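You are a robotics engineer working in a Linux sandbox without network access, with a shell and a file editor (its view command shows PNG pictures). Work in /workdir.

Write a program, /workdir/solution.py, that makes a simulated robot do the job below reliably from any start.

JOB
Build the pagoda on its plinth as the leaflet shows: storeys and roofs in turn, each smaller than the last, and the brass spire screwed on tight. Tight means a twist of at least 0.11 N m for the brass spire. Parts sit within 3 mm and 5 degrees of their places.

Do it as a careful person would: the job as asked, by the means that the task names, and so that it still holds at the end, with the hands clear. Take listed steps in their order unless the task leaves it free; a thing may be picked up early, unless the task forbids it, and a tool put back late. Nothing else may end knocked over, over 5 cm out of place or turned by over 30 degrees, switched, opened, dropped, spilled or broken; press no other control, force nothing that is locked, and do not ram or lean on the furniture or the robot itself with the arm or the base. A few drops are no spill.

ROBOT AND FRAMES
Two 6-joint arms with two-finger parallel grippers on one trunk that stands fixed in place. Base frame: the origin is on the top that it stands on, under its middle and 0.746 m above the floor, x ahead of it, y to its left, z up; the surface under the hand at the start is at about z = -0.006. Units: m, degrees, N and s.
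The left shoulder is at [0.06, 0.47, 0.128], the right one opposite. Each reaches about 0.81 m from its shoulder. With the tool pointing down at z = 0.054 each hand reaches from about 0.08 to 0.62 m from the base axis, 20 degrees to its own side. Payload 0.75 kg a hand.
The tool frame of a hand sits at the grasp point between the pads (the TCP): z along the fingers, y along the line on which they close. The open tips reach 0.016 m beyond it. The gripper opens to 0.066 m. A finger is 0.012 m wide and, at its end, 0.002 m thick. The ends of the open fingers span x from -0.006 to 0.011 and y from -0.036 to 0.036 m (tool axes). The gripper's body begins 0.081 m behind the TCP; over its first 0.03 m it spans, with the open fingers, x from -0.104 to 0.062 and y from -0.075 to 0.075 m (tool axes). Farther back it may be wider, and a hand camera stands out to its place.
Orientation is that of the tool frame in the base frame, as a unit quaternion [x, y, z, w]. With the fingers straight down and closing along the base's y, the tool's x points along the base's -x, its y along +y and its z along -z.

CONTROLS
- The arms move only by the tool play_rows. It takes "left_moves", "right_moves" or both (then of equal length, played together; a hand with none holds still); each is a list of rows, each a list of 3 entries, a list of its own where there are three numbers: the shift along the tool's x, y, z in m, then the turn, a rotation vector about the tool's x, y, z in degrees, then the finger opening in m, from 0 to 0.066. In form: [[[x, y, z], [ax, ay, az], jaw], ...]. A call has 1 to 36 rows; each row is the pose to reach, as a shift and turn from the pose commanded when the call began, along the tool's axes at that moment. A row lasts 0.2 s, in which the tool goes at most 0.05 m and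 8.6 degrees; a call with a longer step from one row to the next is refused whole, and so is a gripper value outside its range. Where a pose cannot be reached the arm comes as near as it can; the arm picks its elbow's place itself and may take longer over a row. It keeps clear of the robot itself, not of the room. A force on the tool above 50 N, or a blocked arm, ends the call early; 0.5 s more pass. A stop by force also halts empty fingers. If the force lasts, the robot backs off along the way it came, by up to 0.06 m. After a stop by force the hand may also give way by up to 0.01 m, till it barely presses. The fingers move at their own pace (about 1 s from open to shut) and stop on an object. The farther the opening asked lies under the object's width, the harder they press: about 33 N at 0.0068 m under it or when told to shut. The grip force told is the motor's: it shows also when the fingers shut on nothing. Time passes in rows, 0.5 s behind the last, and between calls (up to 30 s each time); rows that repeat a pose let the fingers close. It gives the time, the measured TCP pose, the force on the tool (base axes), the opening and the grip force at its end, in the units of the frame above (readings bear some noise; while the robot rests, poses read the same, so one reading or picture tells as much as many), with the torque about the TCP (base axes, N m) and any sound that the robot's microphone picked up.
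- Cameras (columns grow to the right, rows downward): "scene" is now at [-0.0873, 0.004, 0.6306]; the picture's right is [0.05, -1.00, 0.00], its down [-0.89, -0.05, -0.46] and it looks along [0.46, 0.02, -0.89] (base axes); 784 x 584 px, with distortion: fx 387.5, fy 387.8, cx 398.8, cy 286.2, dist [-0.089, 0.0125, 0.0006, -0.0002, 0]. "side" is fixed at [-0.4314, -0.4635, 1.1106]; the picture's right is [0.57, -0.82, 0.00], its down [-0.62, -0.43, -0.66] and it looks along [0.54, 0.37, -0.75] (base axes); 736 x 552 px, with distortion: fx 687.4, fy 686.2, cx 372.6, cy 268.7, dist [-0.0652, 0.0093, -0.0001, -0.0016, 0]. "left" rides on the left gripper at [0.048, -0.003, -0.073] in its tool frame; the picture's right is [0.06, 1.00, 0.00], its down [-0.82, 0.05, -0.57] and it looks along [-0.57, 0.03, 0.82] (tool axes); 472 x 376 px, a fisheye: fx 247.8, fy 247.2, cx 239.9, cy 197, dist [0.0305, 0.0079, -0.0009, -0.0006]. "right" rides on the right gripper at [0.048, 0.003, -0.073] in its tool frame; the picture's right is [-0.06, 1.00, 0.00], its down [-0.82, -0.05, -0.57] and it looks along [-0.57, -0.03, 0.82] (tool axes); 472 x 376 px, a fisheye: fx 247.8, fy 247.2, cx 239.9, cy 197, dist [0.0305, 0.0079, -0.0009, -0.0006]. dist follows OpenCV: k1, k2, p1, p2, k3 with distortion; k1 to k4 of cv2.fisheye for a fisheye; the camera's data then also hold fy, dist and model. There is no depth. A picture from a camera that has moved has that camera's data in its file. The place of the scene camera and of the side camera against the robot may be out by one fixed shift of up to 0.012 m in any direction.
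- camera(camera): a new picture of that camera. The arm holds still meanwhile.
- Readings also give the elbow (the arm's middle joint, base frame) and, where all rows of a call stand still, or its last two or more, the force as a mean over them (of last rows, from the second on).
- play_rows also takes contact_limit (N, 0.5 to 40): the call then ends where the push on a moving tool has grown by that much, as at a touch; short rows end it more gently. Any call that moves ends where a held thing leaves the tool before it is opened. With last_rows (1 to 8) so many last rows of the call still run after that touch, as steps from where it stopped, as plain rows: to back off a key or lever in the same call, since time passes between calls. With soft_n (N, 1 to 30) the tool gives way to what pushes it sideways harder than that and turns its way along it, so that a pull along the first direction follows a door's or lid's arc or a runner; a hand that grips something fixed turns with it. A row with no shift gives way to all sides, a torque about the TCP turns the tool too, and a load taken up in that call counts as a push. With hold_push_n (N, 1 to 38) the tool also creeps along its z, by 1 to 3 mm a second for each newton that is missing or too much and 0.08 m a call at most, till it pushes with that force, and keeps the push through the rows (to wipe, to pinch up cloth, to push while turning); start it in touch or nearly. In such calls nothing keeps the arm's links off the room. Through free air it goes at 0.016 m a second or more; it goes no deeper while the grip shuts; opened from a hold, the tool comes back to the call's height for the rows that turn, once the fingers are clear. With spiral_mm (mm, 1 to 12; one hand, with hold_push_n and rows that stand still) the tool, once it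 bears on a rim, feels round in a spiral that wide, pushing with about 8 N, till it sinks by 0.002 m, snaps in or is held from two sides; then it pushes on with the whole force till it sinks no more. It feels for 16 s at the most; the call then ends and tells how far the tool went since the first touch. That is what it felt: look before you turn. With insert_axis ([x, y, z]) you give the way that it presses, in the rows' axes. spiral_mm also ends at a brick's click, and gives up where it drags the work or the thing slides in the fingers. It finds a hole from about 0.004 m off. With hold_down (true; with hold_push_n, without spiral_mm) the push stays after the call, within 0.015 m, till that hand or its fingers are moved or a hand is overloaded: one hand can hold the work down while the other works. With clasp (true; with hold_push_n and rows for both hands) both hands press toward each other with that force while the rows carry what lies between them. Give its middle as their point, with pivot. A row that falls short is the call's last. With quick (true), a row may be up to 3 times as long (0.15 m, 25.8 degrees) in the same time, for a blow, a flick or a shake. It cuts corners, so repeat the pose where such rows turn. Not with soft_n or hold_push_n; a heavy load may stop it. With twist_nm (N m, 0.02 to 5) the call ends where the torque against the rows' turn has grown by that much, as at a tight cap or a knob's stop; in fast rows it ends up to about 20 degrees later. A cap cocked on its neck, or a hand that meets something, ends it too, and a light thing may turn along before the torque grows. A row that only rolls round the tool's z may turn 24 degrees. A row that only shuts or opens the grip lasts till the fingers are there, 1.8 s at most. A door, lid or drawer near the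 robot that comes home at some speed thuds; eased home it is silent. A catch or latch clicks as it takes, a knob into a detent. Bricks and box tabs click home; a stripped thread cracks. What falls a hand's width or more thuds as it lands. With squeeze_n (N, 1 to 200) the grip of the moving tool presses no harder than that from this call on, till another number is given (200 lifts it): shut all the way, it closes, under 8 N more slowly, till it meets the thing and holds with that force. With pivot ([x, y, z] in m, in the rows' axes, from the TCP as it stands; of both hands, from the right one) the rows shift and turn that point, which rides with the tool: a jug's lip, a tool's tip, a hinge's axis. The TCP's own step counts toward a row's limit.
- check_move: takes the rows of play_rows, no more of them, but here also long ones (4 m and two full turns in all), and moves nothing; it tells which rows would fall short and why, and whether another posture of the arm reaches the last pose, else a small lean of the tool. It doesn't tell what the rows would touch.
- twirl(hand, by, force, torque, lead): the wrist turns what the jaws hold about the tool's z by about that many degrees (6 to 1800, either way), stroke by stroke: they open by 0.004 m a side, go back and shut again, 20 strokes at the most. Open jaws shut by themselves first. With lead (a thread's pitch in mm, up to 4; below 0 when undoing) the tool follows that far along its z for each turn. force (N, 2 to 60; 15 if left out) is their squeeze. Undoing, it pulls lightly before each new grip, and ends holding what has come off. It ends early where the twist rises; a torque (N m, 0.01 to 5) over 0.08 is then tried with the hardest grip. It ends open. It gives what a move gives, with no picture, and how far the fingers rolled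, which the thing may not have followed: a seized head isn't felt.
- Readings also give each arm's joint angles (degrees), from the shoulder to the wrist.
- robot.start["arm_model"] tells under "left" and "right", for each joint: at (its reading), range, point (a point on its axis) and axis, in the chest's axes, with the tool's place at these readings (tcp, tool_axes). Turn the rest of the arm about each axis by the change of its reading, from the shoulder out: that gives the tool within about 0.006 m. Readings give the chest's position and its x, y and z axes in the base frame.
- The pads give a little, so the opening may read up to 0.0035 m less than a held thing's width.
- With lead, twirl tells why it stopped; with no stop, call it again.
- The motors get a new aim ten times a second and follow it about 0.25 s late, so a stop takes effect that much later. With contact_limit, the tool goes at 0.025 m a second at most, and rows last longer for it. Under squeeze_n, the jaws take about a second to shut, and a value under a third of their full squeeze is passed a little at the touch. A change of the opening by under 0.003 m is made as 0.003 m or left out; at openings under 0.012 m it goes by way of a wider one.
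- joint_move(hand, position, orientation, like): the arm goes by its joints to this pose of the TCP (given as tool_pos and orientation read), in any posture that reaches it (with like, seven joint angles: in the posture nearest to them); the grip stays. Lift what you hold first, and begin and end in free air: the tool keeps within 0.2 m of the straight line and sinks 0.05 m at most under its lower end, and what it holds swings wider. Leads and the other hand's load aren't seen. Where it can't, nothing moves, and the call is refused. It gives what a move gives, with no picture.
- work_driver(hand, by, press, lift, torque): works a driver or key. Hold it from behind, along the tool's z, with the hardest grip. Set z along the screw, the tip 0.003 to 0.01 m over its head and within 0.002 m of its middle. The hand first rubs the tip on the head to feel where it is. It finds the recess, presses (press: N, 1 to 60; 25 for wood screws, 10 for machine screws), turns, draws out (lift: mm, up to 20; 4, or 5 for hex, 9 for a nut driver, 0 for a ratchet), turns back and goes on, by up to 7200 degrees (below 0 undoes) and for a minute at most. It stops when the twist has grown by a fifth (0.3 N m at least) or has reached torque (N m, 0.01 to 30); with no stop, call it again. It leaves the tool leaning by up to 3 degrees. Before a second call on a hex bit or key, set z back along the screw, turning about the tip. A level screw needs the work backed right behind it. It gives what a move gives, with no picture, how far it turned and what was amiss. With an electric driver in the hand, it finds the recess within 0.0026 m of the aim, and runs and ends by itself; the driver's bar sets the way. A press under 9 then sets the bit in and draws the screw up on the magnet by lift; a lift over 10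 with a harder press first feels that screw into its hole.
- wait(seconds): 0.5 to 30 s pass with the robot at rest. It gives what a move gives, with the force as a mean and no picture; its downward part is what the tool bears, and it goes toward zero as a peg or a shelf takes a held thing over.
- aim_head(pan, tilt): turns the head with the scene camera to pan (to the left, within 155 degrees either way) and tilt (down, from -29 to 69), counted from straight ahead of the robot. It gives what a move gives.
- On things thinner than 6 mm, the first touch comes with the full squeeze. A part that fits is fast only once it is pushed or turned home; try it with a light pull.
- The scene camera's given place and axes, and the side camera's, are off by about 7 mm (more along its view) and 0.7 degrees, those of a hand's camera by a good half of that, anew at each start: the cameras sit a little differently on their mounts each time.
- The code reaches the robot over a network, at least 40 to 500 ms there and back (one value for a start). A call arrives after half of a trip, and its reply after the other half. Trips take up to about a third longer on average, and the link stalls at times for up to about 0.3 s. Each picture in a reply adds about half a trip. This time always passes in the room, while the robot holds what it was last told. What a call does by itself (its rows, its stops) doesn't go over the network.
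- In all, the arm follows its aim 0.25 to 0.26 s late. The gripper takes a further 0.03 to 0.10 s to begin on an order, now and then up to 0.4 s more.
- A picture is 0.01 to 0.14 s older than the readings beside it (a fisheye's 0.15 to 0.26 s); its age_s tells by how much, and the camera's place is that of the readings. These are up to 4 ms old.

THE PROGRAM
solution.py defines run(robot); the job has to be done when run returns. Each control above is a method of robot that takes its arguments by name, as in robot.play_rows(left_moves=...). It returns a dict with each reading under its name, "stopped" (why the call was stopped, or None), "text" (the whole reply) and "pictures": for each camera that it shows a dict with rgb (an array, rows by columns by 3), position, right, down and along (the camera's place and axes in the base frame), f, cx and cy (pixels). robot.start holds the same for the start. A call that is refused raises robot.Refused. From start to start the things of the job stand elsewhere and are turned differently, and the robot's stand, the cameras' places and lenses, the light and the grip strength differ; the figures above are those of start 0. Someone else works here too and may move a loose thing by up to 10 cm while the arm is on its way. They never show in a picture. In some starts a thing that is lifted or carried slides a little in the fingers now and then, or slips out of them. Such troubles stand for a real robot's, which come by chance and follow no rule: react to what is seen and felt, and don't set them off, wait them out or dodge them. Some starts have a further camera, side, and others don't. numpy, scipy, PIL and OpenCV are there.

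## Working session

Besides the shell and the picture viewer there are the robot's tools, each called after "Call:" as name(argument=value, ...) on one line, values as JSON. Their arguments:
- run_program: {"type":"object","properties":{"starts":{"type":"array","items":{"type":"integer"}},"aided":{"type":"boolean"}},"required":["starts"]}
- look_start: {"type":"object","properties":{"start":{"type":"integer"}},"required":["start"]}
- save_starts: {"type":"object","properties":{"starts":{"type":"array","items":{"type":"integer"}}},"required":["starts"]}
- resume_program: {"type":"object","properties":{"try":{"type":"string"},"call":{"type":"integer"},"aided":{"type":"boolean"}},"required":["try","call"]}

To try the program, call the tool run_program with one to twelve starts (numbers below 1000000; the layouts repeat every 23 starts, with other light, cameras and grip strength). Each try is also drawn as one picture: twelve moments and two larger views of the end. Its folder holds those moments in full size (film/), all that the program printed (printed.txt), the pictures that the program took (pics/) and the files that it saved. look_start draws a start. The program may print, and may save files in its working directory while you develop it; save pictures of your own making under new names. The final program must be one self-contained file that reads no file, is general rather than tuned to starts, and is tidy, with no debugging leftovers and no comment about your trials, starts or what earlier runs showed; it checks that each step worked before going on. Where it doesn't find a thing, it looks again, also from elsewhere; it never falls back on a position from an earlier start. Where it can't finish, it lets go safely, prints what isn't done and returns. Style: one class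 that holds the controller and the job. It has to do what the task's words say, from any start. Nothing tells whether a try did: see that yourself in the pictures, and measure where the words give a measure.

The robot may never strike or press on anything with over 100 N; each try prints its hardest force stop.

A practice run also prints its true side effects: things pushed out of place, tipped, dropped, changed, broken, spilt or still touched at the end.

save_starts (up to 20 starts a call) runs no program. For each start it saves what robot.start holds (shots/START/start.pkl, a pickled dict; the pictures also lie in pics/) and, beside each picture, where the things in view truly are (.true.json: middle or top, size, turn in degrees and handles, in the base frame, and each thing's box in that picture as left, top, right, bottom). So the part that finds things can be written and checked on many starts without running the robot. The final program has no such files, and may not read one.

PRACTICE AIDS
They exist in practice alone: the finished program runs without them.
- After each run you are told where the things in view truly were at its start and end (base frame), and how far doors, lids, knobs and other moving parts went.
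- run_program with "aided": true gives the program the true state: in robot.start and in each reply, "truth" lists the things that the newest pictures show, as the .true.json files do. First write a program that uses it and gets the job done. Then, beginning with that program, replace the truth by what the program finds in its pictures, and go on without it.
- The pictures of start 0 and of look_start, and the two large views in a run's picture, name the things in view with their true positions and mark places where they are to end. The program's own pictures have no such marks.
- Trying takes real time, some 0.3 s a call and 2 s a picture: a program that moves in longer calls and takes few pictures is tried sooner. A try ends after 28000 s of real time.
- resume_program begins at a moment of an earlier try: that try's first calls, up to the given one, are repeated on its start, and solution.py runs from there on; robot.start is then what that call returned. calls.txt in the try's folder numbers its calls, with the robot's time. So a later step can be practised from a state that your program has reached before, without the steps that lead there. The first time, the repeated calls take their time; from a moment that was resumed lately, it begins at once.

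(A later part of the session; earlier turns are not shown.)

```bash
cd /workdir && cat src/c1*
```

```text
    # Picking up and putting down

    def merit(self, hand, grips, k, without=()):
        """How comfortably the arm takes each of these grips on a part and leaves upward: below 0 it cannot, 1 is ample."""
        grips = np.asarray(grips)
        ease = np.min([slack(hand, lifted(grips, rise), self.trim[hand]) for rise in (-0.005, 0.05)], 0) / 12
        ease = np.minimum(ease, 1.5 - 2.6 * np.abs(grips[..., 2, 1]))
        able = ease > 0
        if able.any():
            room = self.room(hand, grips[able], [k, *without], opening(k), NOTHING, True)
            ease[able] = np.minimum(ease[able], np.minimum(0.15 + room / 0.03, self.berth(hand, grips[able], without) / 0.05))
        return np.minimum(ease, 1 + 0.02 * ease)

    def grasps(self, k, T, pitches, without=()):
        """For each hand and pitch, the best grip on the part at T; those that went wrong before count less."""
        best = {}
        for hand in SHOULDERS:
            for pitch in pitches:
                holds = np.array([grip(k, yaw, pitch) for yaw in PARTS[k].yaws])
                tools = T @ holds
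                q = np.nan_to_num(solve(hand, tools))
                taste = 1 - 0.03 * np.abs(q[:, 5] + q[:, 3]) - 0.17 * np.abs(np.arccos(np.clip(-tools[:, 2, 2], -1, 1)) - 0.26) - 0.06 * (pitch < 0)
                for side, tool in self.shunned:
                    taste *= [0.4 if side == hand and np.all(np.less(apart(tool, near), (0.03, 15))) else 1 for near in tools]
                ease = self.merit(hand, tools, k, without)
                ease = np.where(ease > 0, ease * taste, ease)
                at = ease.argmax()
                best[hand, pitch] = SimpleNamespace(k=k, hand=hand, yaw=PARTS[k].yaws[at], pitch=pitch, hold=holds[at], ease=ease[at])
        return best

    def fetch(self, k, takers):
        """Pick a part up with the best of the takers, which rate (hand, pitch), and tell that grip.

        If none of them serves, the part is only moved to a handier spot or face."""
        picks = self.grasps(k, self.places[k], PARTS[k].pitches)
        enough = min(0.3, 0.7 * max(takers.values()))
        if enough <= 0:
            raise RuntimeError(f'no hand can set the {PARTS[k].name}')
        takers = {key: ease for key, ease in takers.items() if ease > enough}
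        grasp = picks[max(takers, key=lambda key: min(picks[key].ease, takers[key]))]
        if grasp.ease < 0.3 and self.rehandle(picks, list(takers), 1.5 * max(grasp.ease, 0)):
            return None
        if grasp.ease <= 0:
            self.fallen[k] = self.places.pop(k)
            raise RuntimeError(f'no hand can take the {PARTS[k].name}')
        self.pick(grasp)
        return grasp

    def rehandle(self, picks, takers, least):
        """Put a part upright where a taker can have it, or else on a face from which that can be done; tells whether it could."""
        k = next(iter(picks.values())).k
        for enough in (max(least, 0.35), least):
            heirs = takers
            for face in PARTS[k].faces:
                able = [grasp for grasp in picks.values() if setting(grasp, face) is not None]
                able.sort(key=lambda grasp: 0.005 * abs(abs(grasp.pitch) - face) - min(grasp.ease, 0.7))
                for grasp in [grasp for grasp in able if grasp.ease > enough][:5]:
                    spot = self.best_spot(grasp, face, self.places[k][:3, 3], heirs)
                    if spot is not None:
                        self.pick(grasp)
                        self.put_down(grasp.hand, spot)
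                        return True
                heirs = [(grasp.hand, grasp.pitch) for grasp in able]
        return False

    def pick(self, grasp):
        """Take a loose part with this grip."""
        hand, k, part = grasp.hand, grasp.k, PARTS[grasp.k]
        self.shunned.append((hand, self.places[k] @ grasp.hold))
        near = False
        for _ in range(8):
            goal = self.places[k] @ grasp.hold
            over = way_out(k, self.places[k], goal)
            if self.merit(hand, [goal], k)[0] < min(0.25, grasp.ease - 0.2):
                raise RuntimeError(f'the {part.name} needs another grip')
            if not near:
                self.travel(hand, pose(over - 0.035 * DOWN) @ goal)
                near = self.locate(hand, k, True) < 0.03
                continue
            self.approach(hand, pose(over) @ goal, within=0.0012)
            if self.locate(hand, k, False) > 0.02:
                raise RuntimeError(f'the {part.name} has been moved')
            miss = (inv(pose(over) @ self.places[k] @ grasp.hold @ TIPS) @ self.tool(hand) @ TIPS)[:3, 3]
            if abs(miss[1]) < 0.0015 + 0.1 * (opening(k) - part.width) and np.linalg.norm(miss) < 0.004:
                break
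        else:
            raise RuntimeError(f'cannot settle over the {part.name}')
        if self.descend(hand, self.places[k] @ grasp.hold, unit(over), opening(k)) > 0.005 + 0.01 * abs(goal[2, 1]):
            self.shift(hand, 1.5 * over)
            raise RuntimeError(f'the fingers met the {part.name}')
        self.fingers(hand, 0)
        if not -0.006 < self.gap[hand] - part.width < 0.002:
            self.release(hand)
            raise RuntimeError(f'missed the {part.name}')
        self.shunned.pop()
        self.fallen.pop(k, None)
        self.held[hand], grasp.pose = grasp, inv(self.tool(hand)) @ self.places.pop(k)
        self.shift(hand, -0.03 * DOWN)
        self.check_hold(hand)

    def descend(self, hand, goal, up, jaw):
        """Narrow the fingers and take them down to goal; tells by how much they stay short of it."""
        short, free = (self.tool(hand) - goal)[:3, 3] @ up, self.push(hand)
        self.fingers(hand, jaw)
        for _ in range(2):
            self.shift(hand, -short * up)
            short = (self.tool(hand) - goal)[:3, 3] @ up
            if short < 0.0035 or self.push(hand) > free + 5:
                break
        return short

    def holds(self, hand):
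        return bool(self.held[hand]) and self.gap[hand] > PARTS[self.held[hand].k].width - 0.007

    def check_hold(self, hand):
        """Make sure that the part is still between the fingers, and measure how it sits there."""
        load = self.held[hand]
        if not self.holds(hand):
            raise RuntimeError(f'the {PARTS[load.k].name} slipped out')
        view, group = self.look(hand), [(PARTS[load.k].shape, np.eye(4))]
        guesses = [self.tool(hand) @ TIPS @ turn('y', a) @ inv(TIPS) @ load.pose for a in range(-15, 16, 5)]
        found = search(view, group, guesses, lattice(0.008, 0.002, (-0.008, -0.004, 0, 0.004)), spread(0.003, 0.003, 2, 2), keep=3)
        if found.score > 0.4:
            load.pose = self.mount[hand] @ found.pose
        return view

    def release(self, hand):
        load, self.held[hand] = self.held[hand], None
        if load:
            self.places[load.k] = settled(load.k, self.tool(hand) @ load.pose, 45)
        self.fingers(hand, min(OPEN, self.gap[hand] + 0.022))
        self.shift(hand, -0.035 * DOWN)
        self.jaw[hand] = OPEN

    def lower(self, hand, most, step=0.003, hardest=14):
        """Go down in short steps until the load is borne and a nudge sinks it no farther; then ease the pressure."""
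        level, free = self.tool(hand)[2, 3], max(self.push(hand), 0)
        for _ in np.arange(0, most, step):
            self.shift(hand, step * DOWN)
            level -= step
            if self.push(hand) > free + hardest:
                break
            if self.tool(hand)[2, 3] > level + 0.003:
                aim, stuck = self.aim[hand], self.tool(hand)[2, 3]
                self.play(hand, [aim + bearing(hand, aim, 5), aim], rest=2)
                if self.tool(hand)[2, 3] > stuck - 0.0015:
                    break
        if self.push(hand) > free + 10:
            self.play(hand, [self.aim[hand] - bearing(hand, self.aim[hand], self.push(hand) - free - 6)])

    def put_down(self, hand, spot):
        load = self.held[hand]
        self.travel(hand, lifted(spot, 0.035) @ inv(load.pose))
        self.check_hold(hand)
        self.approach(hand, lifted(spot, 0.008) @ inv(load.pose), within=0.003)
        self.lower(hand, 0.024, hardest=9)
        self.release(hand)

    def free_spots(self, radius, without):
        """Places on the bare table with this much room round them."""
        top = self.floor
        bare = top.seen & (top.grey < 0.5) & (np.abs(top.red) < 0.3) & (top.light > -0.3)
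        bare = cv2.morphologyEx(bare.astype(np.uint8), cv2.MORPH_CLOSE, disc(0.005))
        wide = cv2.distanceTransform(bare, cv2.DIST_L2, 5) * CELL > radius
        places = top.places[::10, ::10][wide[::10, ::10]]
        return places[clearance(self.things(without), places + (0, 0, 0.01), np.full(len(places), radius)).min(-1) > 0]

    def best_spot(self, grasp, face, near, heirs=()):
        """A pose on the free table in which to let a part go onto this face, handy also for one of the heirs (hand, pitch)."""
        k, rest, best = grasp.k, setting(grasp, face), (0.4 if heirs else 0.1, None)
        turns = np.array([turn('z', a) for a in range(0, 360, 30)])
        later = {hand: [settled(k, rest, 45) @ grip(k, yaw, pitch) for side, pitch in heirs if side == hand for yaw in PARTS[k].yaws]
                 for hand in dict(heirs)}
        for place in sorted(self.free_spots(1.42 * max(PARTS[k].half, 0.028) + 0.02, [k]), key=lambda place: np.linalg.norm(place - near)):
            spots = pose(place) @ turns
            ease = self.merit(grasp.hand, spots @ rest @ grasp.hold, k)
            if later and ease.max() > best[0]:
                ease = np.minimum(ease, np.max([self.merit(hand, spots[:, None] @ later[hand], k).max(1) for hand in later], 0))
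            if ease.max() > best[0]:
                best = (ease.max(), spots[ease.argmax()] @ rest)
            if best[0] > 0.8:
                break
        return best[1]

    # Stacking

    def watch_pose(self, hand, target, obstacle):
        """A pose from which this hand's camera sees target from the side, clear of the obstacle's balls."""
        tools, taste = [], []
        for yaw, slope in product(range(0, 360, 12), (15, 22, 32, 42)):
            sight = downward((0, 0, 0), yaw, 90 - slope)[:3, 2]
            behind = target + np.outer(np.linspace(0.1, 0.7, 13), sight)
            dark = clearance(FIXED, behind[behind[:, 2] > -0.03], np.zeros(1)).min(initial=1)
            for lean, distance in product((14, 22, 30), (0.21, 0.24, 0.28, 0.32)):
                T = downward(target - distance * sight, yaw, 90 - slope - lean)
                tools.append(T @ pose(-self.mount[hand][:3, 3]))
                taste.append(-0.02 * abs(slope - 32) - 5 * distance - 0.01 * lean + 3 * min(dark, 0.1))
        tools = np.array(tools)
        ease = np.minimum(slack(hand, tools) / 6, 1)
        able = ease > 0
        ease[able] = np.minimum(ease[able], self.room(hand, tools[able], other=obstacle) / 0.035)
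        if ease.max() < 0.2:
            raise RuntimeError('no pose to watch from')
        return tools[np.argmax(np.where(ease > 0.2, ease + taste, -9))]

    def tower(self):
        """The built parts under the spire as a group in the axes of the seat on top of them."""
        back = inv(self.level(min(len(self.stack), SPIRE))) @ self.places[0]
        return [(shape, back @ T) for shape, T in self.built()[:SPIRE]]

    def find_seat(self, eye, view, others=()):
        """Search this hand's picture for the tower, and note where the next seat is."""
        found = self.sight(eye, view, self.tower(), self.level(len(self.stack)), 0.035, spread(0.004, 0.004, 0.6, 1.5), others, True)
        if found.score < 0.35:
            raise RuntimeError('the tower is not as expected')
        self.seat = view.pose @ found.pose

    def see_seat(self, view, others, doubt=spread(0.0015, 0.0001, 0.03, 0.6)):
        """The pose of the next seat in a hand's picture; before a resting camera it can only have slid."""
        tower, guess = self.tower(), inv(view.pose) @ self.seat
        others = [(shape, guess @ T) for shape, T in tower[:-4]] + others
        found = fit(view, tower[-4:], guess, doubt, others, reaches=(5, 3, 2, 2))
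        if found.score < 0.35:
            found = max(found, search(view, tower[-4:], [self.seat], lattice(0.009, 0.0015), doubt, others), key=evidence)
        if found.score < 0.22:
            raise RuntimeError('the tower is not as expected')
        self.seat = view.pose @ found.pose
        return found.pose

    def see_part(self, view, group, guess, span):
        """The pose of a part over the tower in the watching hand's picture."""
        seat = inv(view.pose) @ self.seat
        shifts = lattice(span, 0.003, (-0.008, 0, 0.008)) @ facing(guess[:3, 3] - view.pose[:3, 3]).T
        found = search(view, group, [guess], shifts, spread(0.005, 0.005, 2, 2), [(shape, seat @ T) for shape, T in self.tower()])
        if found.score < 0.35:
            raise RuntimeError('cannot see the part over the tower')
        return found.pose

    def handful(self, hand):
        """The held part and the fingers as a group in the part's axes."""
        load = self.held[hand]
        return [(PARTS[load.k].shape, np.eye(4)), (finger_solids(self.gap[hand]), inv(load.pose))]

    def offset(self, hand, span=0.006, trust=1):
        """The held part's pose in the axes of its seat, as the other hand's camera sees the two.

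        With a trust under 1, this picture is averaged with the earlier ones."""
        load, view, group = self.held[hand], self.look(OTHER[hand]), self.handful(hand)
        guess = inv(view.pose) @ load.bias @ self.tool(hand) @ load.pose
        seen = guess @ twist(trust * untwist(inv(guess) @ self.see_part(view, group, view.pose @ guess, span)))
        load.bias = view.pose @ seen @ inv(self.tool(hand) @ load.pose)
        return inv(self.see_seat(view, [(shape, seen @ T) for shape, T in group])) @ seen

    def align(self, hand, spin):
        """Bring the held part just over its peg; tells how high it then is over its seat."""
        load, hover = self.held[hand], pose((0, 0, 0.015)) @ spin
        for attempt in range(9):
            offset = self.offset(hand, 0.006 if attempt else 0.03, 1 / max(attempt - 1, 1))
            miss = untwist(offset @ inv(spin))
            near = np.linalg.norm(miss[:2]) < 0.0007 + 0.0002 * attempt and 0.0115 < miss[2] < 0.019
            if attempt and near and np.degrees(abs(miss[5])) < 1 + 0.15 * attempt and np.degrees(np.linalg.norm(miss[3:5])) < 2.5:
                return miss[2]
            share = 0.7 if apart(offset, hover)[0] < 0.005 else 1
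            self.approach(hand, self.tool(hand) @ load.pose @ twist(share * untwist(inv(offset) @ hover)) @ inv(load.pose), load.pose[:3, 3])
        raise RuntimeError(f'cannot line the {PARTS[load.k].name} up')

    def place(self, hand, quarter):
        """Set the held part on the tower while the other hand watches, and see that it sits."""
        load, eye, spin = self.held[hand], OTHER[hand], turn('z', quarter)
        k, load.bias = load.k, np.eye(4)
        seat = self.level(k)
        tools = np.array([lifted(seat @ spin, z) @ inv(load.pose) for z in (0.05, 0)])
        self.shunned.append((hand, tools[1]))
        self.travel(hand, tools[0])
        centres, radii = self.balls(hand, tools)
        self.travel(eye, self.watch_pose(eye, seat[:3, 3], (np.vstack(centres), np.tile(radii, 2))))
        view = self.look(eye)
        self.find_seat(eye, view, [(shape, inv(view.pose) @ self.tool(hand) @ load.pose @ T) for shape, T in self.handful(hand)])
        toward = unit((inv(self.seat) @ view.pose)[:3, 3] * (1, 1, 0))
        for nudge in (0, 0.0018, -0.0018, 0.0035):
            self.check_hold(hand)
            self.lower(hand, self.align(hand, pose(nudge * toward) @ spin) + 0.008)
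            height = self.offset(hand)[2, 3]
            if height < 0.005:
                break
            if not nudge and height < 0.01:  # A part on top of the peg that seems lower than that is nearer than it seems.
                toward = -toward
            self.shift(hand, -0.018 * DOWN)
        else:
            raise RuntimeError(f'the {PARTS[k].name} does not go onto its peg')
        self.release(hand)
        view = self.look(eye)
        seen = self.see_part(view, [(PARTS[k].shape, np.eye(4))], self.seat, 0.009)
        distance, angle = apart(self.see_seat(view, [(PARTS[k].shape, seen)]), seen)
        if distance > 0.006 or angle > 6:
            raise RuntimeError(f'the {PARTS[k].name} does not sit')
        del self.places[k], self.shunned[-1]
        self.stack.append(self.stack[-1] @ pose((0, 0, PARTS[k - 1].rise)))

    def add(self, k):
        """Take one storey or roof to the tower, or a step nearer to it."""
        self.survey([0, k])
        self.home = self.places[0]
        seats = self.grasps(k, self.level(k), FROM_ABOVE, range(k))
        grasp = self.fetch(k, {key: seat.ease for key, seat in seats.items()})
        if grasp:
            self.place(grasp.hand, seats[grasp.hand, grasp.pitch].yaw - grasp.yaw)
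```

```bash
cd /workdir && cat src/c2* src/c3*
```

```text
    # The spire

    def stance(self, hand, rise):
        """Heading, tilt and swing either way with which the tool can turn the spire, and go up by rise."""
        axis, options = pose(self.level(SPIRE)[:3, 3]), []
        out = axis[:3, 3] - SHOULDERS[hand]
        yaw = np.degrees(np.arctan2(out[1], out[0]))
        for pitch in range(0, 31, 5):
            for swing in range(20, 151, 10):
                tools = [lifted(axis, z) @ spire_grip(yaw + a, pitch) for a in np.linspace(-swing, swing, 7) for z in (0, 0.012)]
                tools.append(lifted(axis, rise) @ spire_grip(yaw, pitch))
                ease = min(slack(hand, tools, self.trim[hand]).min() / 2, self.room(hand, tools, range(SPIRE + 1), other=NOTHING).min() / 0.015)
                options.append((200 * min(ease, 1) + swing - 1.8 * pitch, yaw, pitch, swing))
                if ease < 1:
                    break
        return max(options)[1:]

    def nearer_hand(self):
        return min(SHOULDERS, key=lambda hand: np.linalg.norm(self.places[0][:3, 3] - SHOULDERS[hand]))

    def crown(self):
        """Take the spire to its stud, or a step nearer to it: it has to stand before it can be held from above."""
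        self.survey([SPIRE])
        hand = self.nearer_hand()
        yaw, pitch, _ = self.stance(hand, 0.035)
        if self.fetch(SPIRE, {(hand, pitch): 1}):
            self.travel(hand, pose(self.level(SPIRE)[:3, 3] - 0.028 * DOWN) @ spire_grip(yaw, pitch))
            self.mount_spire(hand)

    def spire_offset(self, hand):
        """The held spire's pose in the axes of its seat, as this hand's own camera sees the two."""
        view = self.check_hold(hand)
        seen = inv(self.mount[hand]) @ self.held[hand].pose
        return inv(self.see_seat(view, [(PARTS[SPIRE].shape, seen)], spread(0.0015, 0.0015, 0.5, 0.6))) @ seen

    def caught(self, hand, height):
        """Whether the spire at this height has sunk onto the thread; in doubt a light pull tells, as the roof comes along."""
        if 0.0067 < height < 0.0088:
            start = self.tool(hand)[2, 3]
            for _ in range(6):
                if self.tool(hand)[2, 3] < start + 0.003:
                    self.shift(hand, -0.002 * DOWN)
            if self.spire_offset(hand)[2, 3] < height + 0.0015:
                self.lower(hand, 0.012, 0.0025)
                return True
        return height <= 0.0067

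    def mount_spire(self, hand):
        """Set the held spire on its stud, and let go once the thread has caught it."""
        load = self.held[hand]
        self.find_seat(hand, self.check_hold(hand), [(PARTS[SPIRE].shape, inv(self.mount[hand]) @ load.pose)])
        for attempt in range(24):
            offset = self.spire_offset(hand)
            aside, height, lean = np.linalg.norm(offset[:2, 3]), offset[2, 3], np.cross(offset[:3, 2], (0, 0, 1))
            if attempt and 0.0105 < height < 0.016 and aside < min(0.0005 + 0.0001 * attempt, 0.0012) and np.linalg.norm(lean) < 0.04:
                self.lower(hand, height, 0.0025)
            elif height > 0.0088 or aside > 0.002:
                hover = twist(np.r_[0, 0, 0.013, lean]) @ pose(axes=offset[:3, :3])
                self.approach(hand, self.tool(hand) @ load.pose @ inv(offset) @ hover @ inv(load.pose), load.pose[:3, 3], 0.0007)
            elif self.caught(hand, height):
                self.held[hand] = None
                self.stack.append(self.stack[-1] @ pose((0, 0, PARTS[SPIRE - 1].rise)))
                self.unclasp(hand)
                return
        raise RuntimeError('the spire does not go onto its stud')

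    def unclasp(self, hand):
        """Let go of the spire, which can cling to a pad: open a little, roll off it, and only then open wide."""
        self.fingers(hand, PARTS[SPIRE].width + 0.009)
        aim = forward(hand, self.aim[hand])
        axis = pose(carry(aim, (0, 0, 0.0105)))
        self.play(hand, [solve(hand, axis @ turn('z', 20) @ inv(axis) @ aim), self.aim[hand]])
        self.fingers(hand, OPEN)

    # Screwing

    def see_top(self, hand, span=0.006):
        """Note where the top roof is in this hand's picture; tells how high the spire stands over it."""
        view, tower, spire = self.look(hand), self.tower(), PARTS[SPIRE].shape
        others = [(shape, inv(view.pose) @ self.seat @ T) for shape, T in tower[:-1] + [(spire, pose((0, 0, 0.003)))]]
        found = search(view, tower[-1:], [self.seat @ turn('z', a) for a in range(-42, 43, 6)],
                       lattice(span, 0.002, (-span / 2, 0, span / 2)), spread(0.003, 0.003, 1, 4), others)
        if found.score < 0.35:
            self.survey([])
            raise RuntimeError('the top roof is not as expected')
        self.seat = view.pose @ found.pose
        stands = search(view, [(spire, np.eye(4))], [lifted(self.seat, 0.004)], lattice(0, 1, np.arange(-0.004, 0.0041, 0.001)),
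                        spread(0.0002, 0.002, 0.7, 0.1), [(shape, found.pose @ T) for shape, T in tower[-3:]])
        if stands.score < 0.25:
            self.fallen[SPIRE], self.stack, self.tight = self.seat, self.stack[:SPIRE], False
            raise RuntimeError('the spire is not on its stud')
        self.seat = upright(self.seat)
        return (inv(found.pose) @ stands.pose)[2, 3]

    def reach_top(self, hand, yaw, pitch):
        """Bring the open fingers to both sides of the spire."""
        if apart(self.tool(hand), self.level(SPIRE))[0] > 0.05:
            self.seat = self.level(SPIRE)
            self.travel(hand, pose(self.seat[:3, 3] - 0.012 * DOWN) @ spire_grip(yaw, pitch))
        self.see_top(hand, 0.014)
        now = heading(self.tool(hand) @ inv(spire_grip(yaw, 0)))
        self.clasp = SimpleNamespace(axis=pose(self.seat[:3, 3] - 0.006 * DOWN), yaw=yaw + now, pitch=pitch, slip=np.zeros(6), lead=np.zeros(6))

    def clasp_top(self, hand, height, width):
        """Shut the fingers on the tower's axis, this high over the spire's seat."""
        clasp = self.clasp
        clasp.axis = pose(self.seat[:3, 3] - height * DOWN)
        goal = clasp.axis @ spire_grip(clasp.yaw, clasp.pitch)
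        clasp.slip, q = self.approach(hand, goal, (0, 0, 0.0105), 0.001), self.joints(hand, goal)
        clasp.lead = self.aim[hand] - q + droop(hand, q) - clasp.slip
        self.fingers(hand, 0)
        if not -0.005 < self.gap[hand] - width < 0.001:
            raise RuntimeError('the fingers missed the top of the tower')

    def swivel(self, hand, yaw, push, step=7.5, **options):
        """Turn the tool about the tower's axis to this heading, step degrees a row, bearing down with push."""
        clasp, path = self.clasp, []
        yaws = np.r_[np.linspace(clasp.yaw, yaw, int(abs(yaw - clasp.yaw) / step) + 2), yaw]
        tools = np.array([clasp.axis @ spire_grip(a, clasp.pitch) for a in yaws])
        angles = self.joints(hand, tools)
        for q, change in zip(angles, np.diff(angles, axis=0, prepend=angles[:1])):
            clasp.slip = np.clip(clasp.slip + 3 * change, -STICTION, STICTION)
            path.append(q + clasp.lead + clasp.slip - droop(hand, q) + bearing(hand, q, push))
        if self.follow(hand, list(line(hand, self.aim[hand], path[0])) + path[1:], **options):
            clasp.yaw = np.interp(self.read[hand][5], angles[:, 5], yaws)
        else:
            miss = (tools[-1] - self.tool(hand))[:3, 3] * (1, 1, 0)
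            clasp.yaw, clasp.lead = yaw, clasp.lead + self.joints(hand, pose(0.5 * miss) @ tools[-1]) - angles[-1]

    def stroke(self, hand, end, free):
        """Turn the gripped spire on toward the heading end; tells whether it has come tight.

        Unless it still runs free, the hand bears down hard, so that the tower does not turn along."""
        strained = 0
        while True:
            torque = -np.array(self.reply[hand + '_moment']) @ forward(hand, self.read[hand])[:3, 2]
            strained += torque > SNUG
            if torque > TIGHT or strained > 7 or self.clasp.yaw - end < 0.5:
                return torque > TIGHT
            angle, step = (3, 1.6) if torque > SNUG else (130, 7.5) if free and not strained else (14, 3)
            self.swivel(hand, max(end, self.clasp.yaw - angle), 6 if free else 22, step, twist_nm=float(max(TIGHT - torque, 0.14)))

    def screw(self):
        """Screw the spire down stroke by stroke, until it is tight or takes the whole tower along."""
        hand = self.nearer_hand()
        yaw, pitch, swing = self.stance(hand, 0.012)
        self.reach_top(hand, yaw, pitch)
        start, firm = self.seat, False
        for _ in range(int(10 * 180 / swing)):
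            self.swivel(hand, yaw if firm else yaw + swing, -3, 18, quick=True)
            height = np.clip(self.see_top(hand), 0, 0.007)
            twisted = heading(inv(self.places[0]) @ self.seat)
            play = np.clip(twisted / 8, -PLAY, PLAY)
            self.note_twists(heading(self.places[0]) + twisted - play * np.arange(8, -1, -2))
            if firm or heading(inv(start) @ self.seat) < -36:
                self.tight = height < 0.002
                break
            self.clasp_top(hand, height, PARTS[SPIRE].width)
            firm = self.stroke(hand, yaw - swing, height > 0.0007 + LEAD * swing / 180)
            self.swivel(hand, self.clasp.yaw, 0)
            self.unclasp(hand)
        if not self.tight:
            raise RuntimeError('the spire does not screw down')

    def note_twists(self, headings):
        """Note the headings of the plinth and the roofs, with each storey halfway between; tells all parts' twists."""
        twists = np.interp(range(SPIRE + 1), range(0, SPIRE, 2), (headings - headings[0] + 180) % 360 - 180)
        self.places[0] = pose(self.places[0][:3, 3]) @ turn('z', headings[0])
        self.stack = [pose(T[:3, 3]) @ turn('z', a) for T, a in zip(self.stack, twists)]
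        return twists

    def inspect(self):
        """Measure with the head how each roof sits over the plinth; tells the largest share of a tolerance that is used.

        The top's place counts from the first time, when the twist of screwing has centred all the pegs."""
        self.park()
        self.turn_head(0, 62)
        view = self.look('scene')
        self.follow_tower(view)
        seen, scores = [self.level(k) for k in range(SPIRE + 1)], {}
        for k in [8, 6, 4, 2, 0] * 2:
            found = self.see_level(view, k, seen)
            seen[k], scores[k] = view.pose @ found.pose, found.score
        if min(scores.values()) < 0.25:
            self.recount(view)
            raise RuntimeError(f'the {PARTS[min(scores, key=scores.get)].name} is not as expected')
        twists = self.note_twists(np.array([heading(T) for T in seen[:SPIRE:2]]))
        self.tops.append((seen[SPIRE - 1] - seen[0])[:3, 3] * (1, 1, 0))
        hidden = PLAY + np.abs(twists[1:SPIRE:2]) - np.abs(np.diff(twists[::2])) / 2
        return max(np.abs(twists).max() / 5, hidden.max() / 5, np.linalg.norm(self.tops[-1] - self.tops[0]) / 0.0026)

    def straighten(self):
        """Undo the twist that screwing leaves in the pegs' play, by turning the top roof to and fro ever less.

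        A plinth that has turned along is taken back first."""
        hand, twisted = self.nearer_hand(), heading(self.stack[SPIRE])
        axis, astray = pose(self.level(SPIRE)[:3, 3]), heading(inv(self.places[0]) @ self.home)

        def swings(back):
            return back + PLAY * np.r_[[8, -8] * bool(back), 0.9 * np.array([7, -6, 5, -4, 3, -2, 1, 0])]

        def ease(yaw, pitch, back):
            tools = [lifted(axis, z) @ spire_grip(yaw + a, pitch) for a in (twisted, *swings(back)[:2]) for z in (-0.012, 0.02)]
            return min(slack(hand, tools).min() / 8, self.room(hand, tools, range(SPIRE + 1)).min() / 0.02, 1) - 0.01 * pitch + 0.02 * back

        yaw, pitch, back = max(product(heading(self.places[0]) + QUARTERS, range(0, 41, 5), [0] + [astray / 2, astray] * int(astray > 12)),
                               key=lambda option: ease(*option))
        self.reach_top(hand, yaw + twisted, pitch)
        yaw += heading(inv(self.level(SPIRE)) @ self.seat)
        self.swivel(hand, yaw + twisted, 0)
        self.clasp_top(hand, -0.0115, PARTS[SPIRE - 1].width)
        self.clasp.axis = pose(self.tops[0] - self.tops[-1]) @ self.clasp.axis
        for swing in swings(back):
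            self.swivel(hand, yaw + swing, 1, 3)
        self.fingers(hand, OPEN)
        self.note_twists(np.full(5, heading(self.places[0]) + back))
        self.shift(hand, -0.025 * DOWN)

    # The whole job

    def recover(self):
        """Leave both hands empty and open."""
        for hand, load in self.held.items():
            if self.holds(hand):
                self.set_aside(hand)
            elif load:
                self.fallen[load.k], self.held[hand] = self.tool(hand), None
            if self.jaw[hand] < OPEN:
                self.fingers(hand, OPEN)

    def set_aside(self, hand):
        """Put the held part down on the handiest free spot."""
        load = self.held[hand]
        self.reset(hand)
        self.park([OTHER[hand]])
        for face in PARTS[load.k].faces:
            spot = None if setting(load, face) is None else self.best_spot(load, face, self.tool(hand)[:3, 3])
            if spot is not None:
                return self.put_down(hand, spot)
        raise RuntimeError(f'no spot on the table suits the {PARTS[load.k].name}')

    def advance(self):
        """Do the next step of the job; tells whether all is done."""
        self.recover()
        if self.head is None:
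            self.calibrate()
        elif len(self.stack) < SPIRE:
            self.add(len(self.stack))
        elif len(self.stack) == SPIRE:
            self.crown()
        elif not self.tight:
            self.screw()
        elif self.inspect() < min(0.8 + 0.03 * len(self.tops), 1):
            return True
        else:
            self.straighten()
        return False

    def attempt(self, step):
        """The result of a step, or None if it went wrong."""
        try:
            return bool(step())
        except (RuntimeError, self.robot.Refused) as trouble:
            print(f'Trouble: {trouble}')
            self.troubles += 1
            return None

    def build(self):
        for _ in range(60):
            done = self.attempt(self.advance)
            if done or self.troubles > 15:
                break
        self.attempt(self.recover)
        self.attempt(self.park)
        missing = [f'the {part.name} is not set' for part in PARTS[len(self.stack):]] + ['the spire is not tight'] * (not self.tight)
        print('The pagoda is built.' if done else 'Not done: ' + ', '.join(missing or ['the tower may be twisted']))


def run(robot):
    Builder(robot).build()
```

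```bash
cd /workdir && cat src/v0.py src/v1.py src/v2.py
```

```text
from itertools import product
from types import SimpleNamespace

import cv2
import numpy as np
from scipy.sparse.csgraph import dijkstra
from scipy.spatial import ConvexHull
from scipy.spatial.transform import Rotation

TABLE, RED, WALL, SLATE, STONE, WOOD, BRASS, GOLD, FINGER, RAIL, FRAME, PANE, DOOR, RISER = range(14)
QUARTERS = (0, 90, 180, 270)
inv = np.linalg.inv

def pose(place=(0, 0, 0), axes=None):
    T = np.eye(4)
    T[:3, 3] = place
    if axes is not None:
        T[:3, :3] = axes
    return T

def twist(x):
    return pose(x[:3], cv2.Rodrigues(np.asarray(x[3:], float))[0])

def untwist(T):
    return np.r_[T[:3, 3], Rotation.from_matrix(T[:3, :3]).as_rotvec()]

def turn(axis, degrees):
    return twist(np.r_[0, 0, 0, np.radians(degrees) * np.eye(3)['xyz'.index(axis)]])

def carry(T, points):
    return np.asarray(points) @ T[:3, :3].T + T[:3, 3]

def unit(v):
    return v / (np.linalg.norm(v, axis=-1, keepdims=True) + 1e-12)

def lathe(sides, profile):
    """Edges and convex slices of a body with this many sides; its profile is (half width, height, material beneath) in mm."""
    r, z = np.array([(0, 0)] + [p[:2] for p in profile], float).T / 1000
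    z[0] = z[1]
    stuff = [p[2] for p in profile]
    angle = 2 * np.pi * np.arange(sides) / sides
    out = np.c_[np.cos(angle), np.sin(angle), np.zeros(sides)]
    corner = (out + np.roll(out, -1, 0)) / (1 + np.cos(angle[1]))
    up = np.array([0, 0, 1.0])
    rings = [a * corner + b * up for a, b in zip(r, z)]
    normals = [unit(dz * out - dr * up) for dr, dz in zip(np.diff(r), np.diff(z))]
    edges, planes, stuffs = [], [], []
    for i, n in enumerate(normals):
        if i:
            edges.append(np.stack([np.roll(rings[i], 1, 0), rings[i], normals[i - 1], n], 1))
        if z[i + 1] > z[i]:
            edges.append(np.stack([rings[i], rings[i + 1], n, np.roll(n, -1, 0)], 1))
            planes.append(np.vstack([np.c_[n, (n * rings[i]).sum(1)], np.r_[up, z[i + 1]], np.r_[-up, -z[i]]]))
            stuffs.append([stuff[i]] * sides + [stuff[i + 1], stuff[i - 1]])
    return SimpleNamespace(edges=np.vstack(edges), planes=np.array(planes), stuffs=np.array(stuffs), round=sides > 4, panels=[])

def paint(shape, wall, panels):
    """Put mirrored panels (from, to, bottom, top, material) on all four walls of a shape."""
    shape.panels, edges = panels, [shape.edges]
    for near, far, low, high, _ in panels:
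        corners = np.array([(wall, far, low), (wall, far, high), (wall, near, high), (wall, near, low), (wall, far, low)])
        sides = np.array([(a, b, (1, 0, 0), (1, 0, 0)) for a, b in zip(corners, corners[1:] if near else corners[1:3])])
        edges += [carry(turn('z', a), sides * (1, mirror, 1)) for a in QUARTERS for mirror in (-1, 1)]
    shape.edges = np.vstack(edges)

def cast(bodies, directions):
    depth = np.full(len(directions), np.inf)
    stuff = np.full(len(directions), TABLE)
    for shape, T in bodies:
        normals = shape.planes[..., :3] @ T[:3, :3].T
        slope = (directions @ normals.reshape(-1, 3).T).reshape(len(directions), *normals.shape[:2])
        t = (shape.planes[..., 3] + normals @ T[:3, 3]) / np.where(np.abs(slope) < 1e-9, 1e-9, slope)
        entry = np.where(slope <= -1e-9, t, -np.inf)
        near = entry.max(2)
        near[(near >= np.where(slope > -1e-9, t, np.inf).min(2)) | (near <= 0)] = np.inf
        rows = np.flatnonzero(near.min(1) < depth)
        solid = near[rows].argmin(1)
        side = entry[rows, solid].argmax(1)
        depth[rows], stuff[rows] = near[rows, solid], shape.stuffs[solid, side]
        if shape.panels:
            rows = rows[stuff[rows] == WALL]
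            hit = carry(inv(T), directions[rows] * depth[rows, None])
            out, up = np.abs(hit[:, :2]).min(1), hit[:, 2]
            for near, far, low, high, material in shape.panels:
                stuff[rows[(near <= out) & (out < far) & (low < up) & (up < high)]] = material
    return depth, stuff

def project(view, X):
    k = view.dist
    if view.fisheye:
        r = np.hypot(X[..., 0], X[..., 1]) + 1e-12
        t = np.minimum(np.arctan2(r, X[..., 2]), 1.6)
        s = t * np.polyval([k[3], k[2], k[1], k[0], 1], t * t) / r
        x, y = X[..., 0] * s, X[..., 1] * s
    else:
        z = np.maximum(X[..., 2], 1e-3)
        a, b = X[..., 0] / z, X[..., 1] / z
        r2 = np.minimum(a * a + b * b, 3)
        s = np.polyval([k[4], k[1], k[0], 1], r2)
        x = a * s + 2 * k[2] * a * b + k[3] * (r2 + 2 * a * a)
        y = b * s + k[2] * (r2 + 2 * b * b) + 2 * k[3] * a * b
    return np.stack([x, y], -1) * view.focal + view.centre

def rays(view, pixels):
    flat = ((np.asarray(pixels, float) - view.centre) / view.focal).reshape(-1, 1, 2)
    undistort = cv2.fisheye.undistortPoints if view.fisheye else cv2.undistortPoints
    flat = undistort(flat, np.eye(3), view.dist).reshape(-1, 2)
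    return unit(np.c_[flat, np.ones(len(flat))])

def make_view(picture):
    axes = np.array([picture[k] for k in ('right', 'down', 'along')], float).T
    rgb = np.asarray(picture['rgb'], np.float32)
    return SimpleNamespace(
        rgb=rgb, smooth=cv2.GaussianBlur(rgb, (0, 0), 0.7), size=np.array(rgb.shape[1::-1]),
        pose=pose(picture['position'], Rotation.from_matrix(axes).as_matrix()),
        focal=np.array([picture['f'], picture.get('fy', picture['f'])]), centre=np.array([picture['cx'], picture['cy']]),
        dist=np.array(picture['dist'], float), fisheye=picture['model'] == 'fisheye', 
        hidden=np.zeros(rgb.shape[:2], bool), known=np.zeros(rgb.shape[:2], bool))

def sample(image, pixels):
    flat = pixels.reshape(len(pixels), -1, 2).astype(np.float32)
    return cv2.remap(image, flat, None, cv2.INTER_LINEAR, borderMode=cv2.BORDER_REPLICATE).reshape(pixels.shape[:-1] + image.shape[2:])

def inside(view, pixels, margin=3):
    ok = ((pixels > margin) & (pixels < view.size - 1 - margin)).all(-1)
    return ok & (np.linalg.norm(pixels - view.centre, axis=-1) < 268) if view.fisheye else ok

TONES = {TABLE: (150, 118, 78), RED: (160, 45, 32), WALL: (100, 38, 25), SLATE: (48, 50, 55), STONE: (115, 110, 110),
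         WOOD: (180, 145, 110), BRASS: (120, 82, 14), GOLD: (125, 88, 35), FINGER: (30, 30, 30), RAIL: (52, 26, 24),
         FRAME: (140, 120, 110), PANE: (45, 62, 42), DOOR: (48, 30, 18), RISER: (70, 64, 60)}

def tint(rgb):
    logs = np.log(np.asarray(rgb, np.float32) + 8)
    return np.stack([0.6 * logs.mean(-1), 1.5 * (logs[..., 0] - logs[..., 1]), 1.2 * (logs[..., 1] - logs[..., 2])], -1)

TINTS = tint([TONES[k] for k in sorted(TONES)])

def outline(view, group, T, others=(), spacing=3):
    """Sample points on the edges of a group of parts that a camera sees, with the change of colour to expect."""
    bodies = [(shape, T @ place) for shape, place in group]
    found = []
    for k, (shape, place) in enumerate(group):
        a, b, n1, n2 = shape.edges.transpose(1, 0, 2)
        sight, grazing = unit(inv(bodies[k][1])[:3, 3] - a), 0.3 * ((n1 * n2).sum(1) > 0.99)
        front1, front2 = (n1 * sight).sum(1) > grazing, (n2 * sight).sum(1) > grazing
        a, b = carry(place, a), carry(place, b)
        length = np.linalg.norm(project(view, carry(T, a)) - project(view, carry(T, b)), axis=1)
        count = np.clip(np.round(length / spacing), 1, 24).astype(int) * ((front1 != front2) if shape.round else (front1 | front2))
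        edge = np.repeat(np.arange(len(a)), count)
        share = (np.arange(len(edge)) - np.repeat(np.cumsum(count) - count, count) + 0.5) / count[edge]
        found.append(np.c_[a[edge] + share[:, None] * (b - a)[edge], unit(b - a)[edge], count[edge]])
    found = np.vstack(found)
    X = carry(T, found[:, :3])
    pixels = project(view, X)
    keep = inside(view, pixels) & (X[:, 2] > 0.01)
    keep[keep] &= ~view.hidden[tuple(np.round(pixels[keep]).astype(int).T[::-1])]
    if keep.any():
        keep[keep] &= cast(bodies + list(others), unit(X[keep]))[0] > np.linalg.norm(X[keep], axis=1) - 0.0006
    if keep.sum() < 8:
        return None
    found, pixels = found[keep], pixels[keep]
    across = unit(project(view, carry(T, found[:, :3] + 1e-4 * found[:, 3:6])) - pixels)[:, ::-1] * (1, -1)
    stuff = cast(bodies + list(others), rays(view, np.vstack([pixels + 0.9 * across, pixels - 0.9 * across])))[1].reshape(2, -1)
    change = TINTS[stuff[0]] - TINTS[stuff[1]]
    contrast = np.linalg.norm(change, axis=1)
    keep = (contrast > 0.25) & ~np.isin(stuff, (RED, WALL)).all(0) & ~np.isin(stuff, (WOOD, TABLE)).all(0)
    if keep.sum() < 8:
        return None
    return SimpleNamespace(points=found[keep, :3], pixels=pixels[keep], across=across[keep], weight=1 / (0.3 + 0.05 * found[keep, 6]),
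                           change=unit(change[keep]) * np.maximum(1, 0.6 / contrast[keep, None]))

def edge_candidates(view, rim, reach):
    """The four likeliest edges along each sample's normal: offsets in pixels and strengths from 0 to 1."""
    s = np.arange(-reach - 1.5, reach + 1.6, 0.5)
    line = rim.pixels[:, None] + s[:, None] * rim.across[:, None]
    along = 1.3 * rim.across[:, None, ::-1] * (1, -1)
    rgb = (sample(view.smooth, line - along) + sample(view.smooth, line) + sample(view.smooth, line + along)) / 3
    step = tint(rgb[:, 4:]) - tint(rgb[:, :-4])
    match = (step * rim.change[:, None]).sum(2)[:, 1:-1]
    slope = np.linalg.norm(rgb[:, 3:-1] - rgb[:, 1:-3], axis=2)
    before, here, after = slope[:, :-2], slope[:, 1:-1], slope[:, 2:]
    match = np.maximum(match, 0) ** 2
    strength = np.where((here > before) & (here >= after), match / (match + 0.012), 0)
    offset = s[3:-3] + np.clip(0.25 * (before - after) / np.minimum(before - 2 * here + after, -1e-6), -0.25, 0.25)
    best = np.argsort(-strength, axis=1)[:, :4]
    return np.take_along_axis(offset, best, 1), np.take_along_axis(strength, best, 1)

def missed(guess, doubt):
    return SimpleNamespace(pose=guess, doubt=doubt, score=0.0, support=0.0, rim=None)

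def evidence(found):
    """How much of the picture a fit explains beyond chance."""
    return found.support * (1 - 0.2 / max(found.score, 0.2)) * found.score

def fit(view, group, guess, doubt, others=(), start=None, reaches=(6, 3, 2)):
    """Pose of a group in the camera's frame by its edges; doubt is the covariance of the guess in the group's axes."""
    T = guess if start is None else start
    firmness = inv(doubt)
    for reach in reaches:
        rim = outline(view, group, T, others)
        if rim is None:
            return missed(guess, doubt)
        offset, strength = edge_candidates(view, rim, reach)
        X = carry(T, rim.points)
        slope = np.stack([((project(view, X + 1e-5 * axis) - rim.pixels) * rim.across).sum(1) for axis in T[:3, :3].T], 1) / 1e-5
        J = np.c_[slope, np.cross(rim.points, slope)]
        x, strayed = np.zeros(6), untwist(inv(guess) @ T)
        for blur in np.geomspace(reach / 2, max(0.6, reach / 5), 6):
            miss = offset - (J @ x)[:, None]
            odds = strength * np.exp(-0.5 * (miss / blur) ** 2)
            belief = odds / (odds.sum(1, keepdims=True) + 0.1) * rim.weight[:, None] / max(1, blur ** 2)
            H = J.T @ (J * belief.sum(1)[:, None]) + firmness
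            x += np.linalg.solve(H, J.T @ (belief * miss).sum(1) - firmness @ (strayed + x))
        T = T @ twist(x)
    agreed = (strength * np.exp(-0.5 * ((offset - (J @ x)[:, None]) / 0.8) ** 2)).max(1) * rim.weight
    return SimpleNamespace(pose=T, doubt=inv(H), score=agreed.sum() / rim.weight.sum(), support=agreed.sum(), rim=rim)

def peg(z, stuff):
    return [(8, z, stuff), (8, z + 8, WOOD), (6.2, z + 10, WOOD), (0, z + 10, WOOD)]

def make_plinth():
    shape = lathe(4, [(65, 3.4, RISER), (65, 18.4, RISER), (47.5, 18.4, STONE), (47.5, 31, RISER)] + peg(31, STONE))
    shape.edges = np.delete(shape.edges, range(12, 16), 0)  # The foot of the upper step lies in shadow.
    return SimpleNamespace(name='plinth', stuff=STONE, shape=shape, half=0.065, rise=0.031, sure=0.45)

def make_storey(number, wall):
    half = wall / 1000
    shape = lathe(4, [(wall, 0, RED), (wall, 25.4, WALL), (wall, 27.5, GOLD), (wall, 30, WALL)] + peg(30, RED))
    paint(shape, half, [(0.385 * half, 0.785 * half, 0.0048, 0.0231, FRAME), (0, 0.28 * half, 0.001, 0.023, DOOR),
                        (0.45 * half, 0.715 * half, 0.0111, 0.0197, PANE)])
    return SimpleNamespace(name=f'storey {number}', stuff=RED, shape=shape, half=half, rise=0.030, width=2 * half, tips=0.013, sure=0.45,
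                           yaws=QUARTERS, pitches=FROM_ABOVE + [*range(48, 181, 12), *range(-168, -35, 12)], faces=(0, 90, 180))

def make_roof(number, eave, deck):
    profile = [(eave, 0, SLATE), (eave, 3, RAIL), (eave, 4.4, SLATE), (deck, 15.6, SLATE), (deck, 23.9, RAIL),
               (deck, 26.3, GOLD), (deck, 28, SLATE)]
    profile += peg(28, SLATE) if number < 4 else [(2.4, 28, SLATE), (2.4, 37, BRASS), (0, 37, BRASS)]
    return SimpleNamespace(name=f'roof {number}', stuff=SLATE, shape=lathe(4, profile), half=eave / 1000, rise=0.028,
                           width=deck / 500, tips=0.0185, sure=0.45, yaws=QUARTERS, pitches=FROM_ABOVE, faces=(0,))

def make_spire():
    profile = [(11.5, 0), (11.5, 12.8), (8.4, 16.5), (4.3, 20.1)]
    for r, z in zip(np.linspace(6.8, 4.8, 5), np.linspace(21.9, 41.9, 5)):
        profile += [(r - 1.5, z - 1), (r, z - 1), (r, z + 1), (r - 1.5, z + 1)]
    profile += [(2.2, 46.6), (3.95, 49.3), (0.9, 55), (0, 55)]
    pitches = [*range(0, 31, 5)] + [sign * pitch for sign in (1, -1) for pitch in (68, 73, 78, 90, 102, 114, 126, 138)]
    return SimpleNamespace(name='spire', stuff=BRASS, shape=lathe(20, [(*p, BRASS) for p in profile]), half=0.0115, rise=0.055,
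                           width=0.023, sure=0.38, yaws=range(0, 360, 12), pitches=pitches, faces=(0, 102))

# The parts in building order. A grip on one is given by a yaw and a pitch in its axes, a face by its tilt from upright.
FROM_ABOVE = [-20, -10, 0, 10, 20, 30, 36]
PARTS = [make_plinth(), make_storey(1, 29), make_roof(1, 60, 27.7), make_storey(2, 25), make_roof(2, 52.5, 23.75),
         make_storey(3, 21), make_roof(3, 45, 19.85), make_storey(4, 17), make_roof(4, 37.5, 13.7), make_spire()]
SPIRE = len(PARTS) - 1
OPEN = 0.066
FINGER_EDGES = np.array([[(9.66, 0.03, 16.91), (-0.58, -0.06, 16.83)], [(-0.94, 0.12, 15.31), (-23.74, 6.43, -51.52)],
                         [(8.32, 1.73, 18.49), (17.69, 21.26, -27.41)], [(10.89, 6.17, -42.69), (18.80, 7.31, -51.12)],
                         [(4.35, 7.69, -54.72), (19.60, 8.00, -54.60)]]) / 1000
FINGER_HULL = np.array([(10.5, -0.3, 17.5), (-1.5, -0.5, 17.5), (-25, 6, -52), (-26, 30, -60), (40, 30, -60), (25, 22, -35),
                        (19, 21, -27), (10, 3, 18)]) / 1000

def finger_mask(view, mount, gap):
    mask = np.zeros(view.rgb.shape[:2], np.uint8)
    for side in (-1, 1):
        corners = project(view, carry(inv(mount), (FINGER_HULL + (0, gap / 2, 0)) * (1, side, 1)))
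        cv2.fillConvexPoly(mask, cv2.convexHull(np.round(corners).astype(np.int32)), 1)
    return cv2.dilate(mask, np.ones((3, 3))) > 0

def finger_solids(gap):
    """Both fingers as a shape that hides what lies behind it."""
    hulls = [ConvexHull((FINGER_HULL + (0, gap / 2, 0)) * (1, side, 1)).equations * (1, 1, 1, -1) for side in (-1, 1)]
    return SimpleNamespace(edges=np.zeros((0, 4, 3)), planes=np.array(hulls), stuffs=np.full((2, len(hulls[0])), FINGER), round=False, panels=[])

def find_mount(views, nominal):
    """Where a hand's camera truly sits on the tool, from the edges of the open fingers in its pictures."""
    points, runs, signs = [], [], []
    for side in (-1, 1):
        for (a, b), sign, count in zip(FINGER_EDGES, (1, 1, -1, 1, -1), (3, 14, 14, 6, 6)):
            share = np.linspace(0.06, 0.92, count) if count > 6 else np.linspace(0.2, 0.8, count)
            points += list((a + share[:, None] * (b - a) + (0, OPEN / 2, 0)) * (1, side, 1))
            runs += [(b - a) * (1, side, 1) * 0.01] * count
            signs += [-sign * side] * count
    points, view = np.array(points), views[0]
    seen = lambda mount, X=points: project(view, carry(inv(mount), X))
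    across = unit(seen(nominal, points + runs) - seen(nominal))[:, ::-1] * (1, -1) * np.array(signs)[:, None]
    greys = [np.log(v.smooth.mean(2) + 20) for v in views]

    def contrast(pixels, step):
        rise = [sample(g, pixels + step * across) - sample(g, pixels - step * across) for g in greys]
        return np.mean(np.clip(rise, -0.1, 0.5), 0) * inside(view, pixels)

    span = np.arange(-0.012, 0.0121, 0.0008)
    shifts = np.stack(np.meshgrid(span, span, span), -1).reshape(-1, 3)
    scores = contrast(project(view, carry(inv(nominal), points - shifts[:, None])), 2.5).sum(1)
    mount = pose(shifts[scores.argmax()]) @ nominal
    firmness = np.diag([0.004] * 3 + [np.radians(0.3)] * 3) ** 2
    for reach in (5, 3, 2.5, 2.5):
        pixels, s = seen(mount), np.arange(-reach, reach + 0.01, 0.25)[:, None]
        line = pixels + s[..., None] * across
        rise = sum(sample(v.smooth.mean(2), line + 0.5 * across) - sample(v.smooth.mean(2), line - 0.5 * across) for v in views)
        peak = np.maximum(rise, 0) ** 2 * (np.abs(s - s[rise.argmax(0), 0]) < 2)
        offset = (peak * s).sum(0) / (peak.sum(0) + 1e-9)
        J = np.stack([((seen(mount @ twist(1e-6 * e)) - pixels) * across).sum(1) for e in np.eye(6)], 1) / 1e-6
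        x, strayed = np.zeros(6), untwist(inv(nominal) @ mount)
        for _ in range(5):
            weight = (rise.max(0) > 5 * len(views)) * inside(view, pixels) / (0.16 + (offset - J @ x) ** 2)
            x = np.linalg.solve(J.T @ (J * weight[:, None]) + inv(firmness), J.T @ (weight * offset) - inv(firmness) @ strayed)
        mount = mount @ twist(x)
    return mount
```

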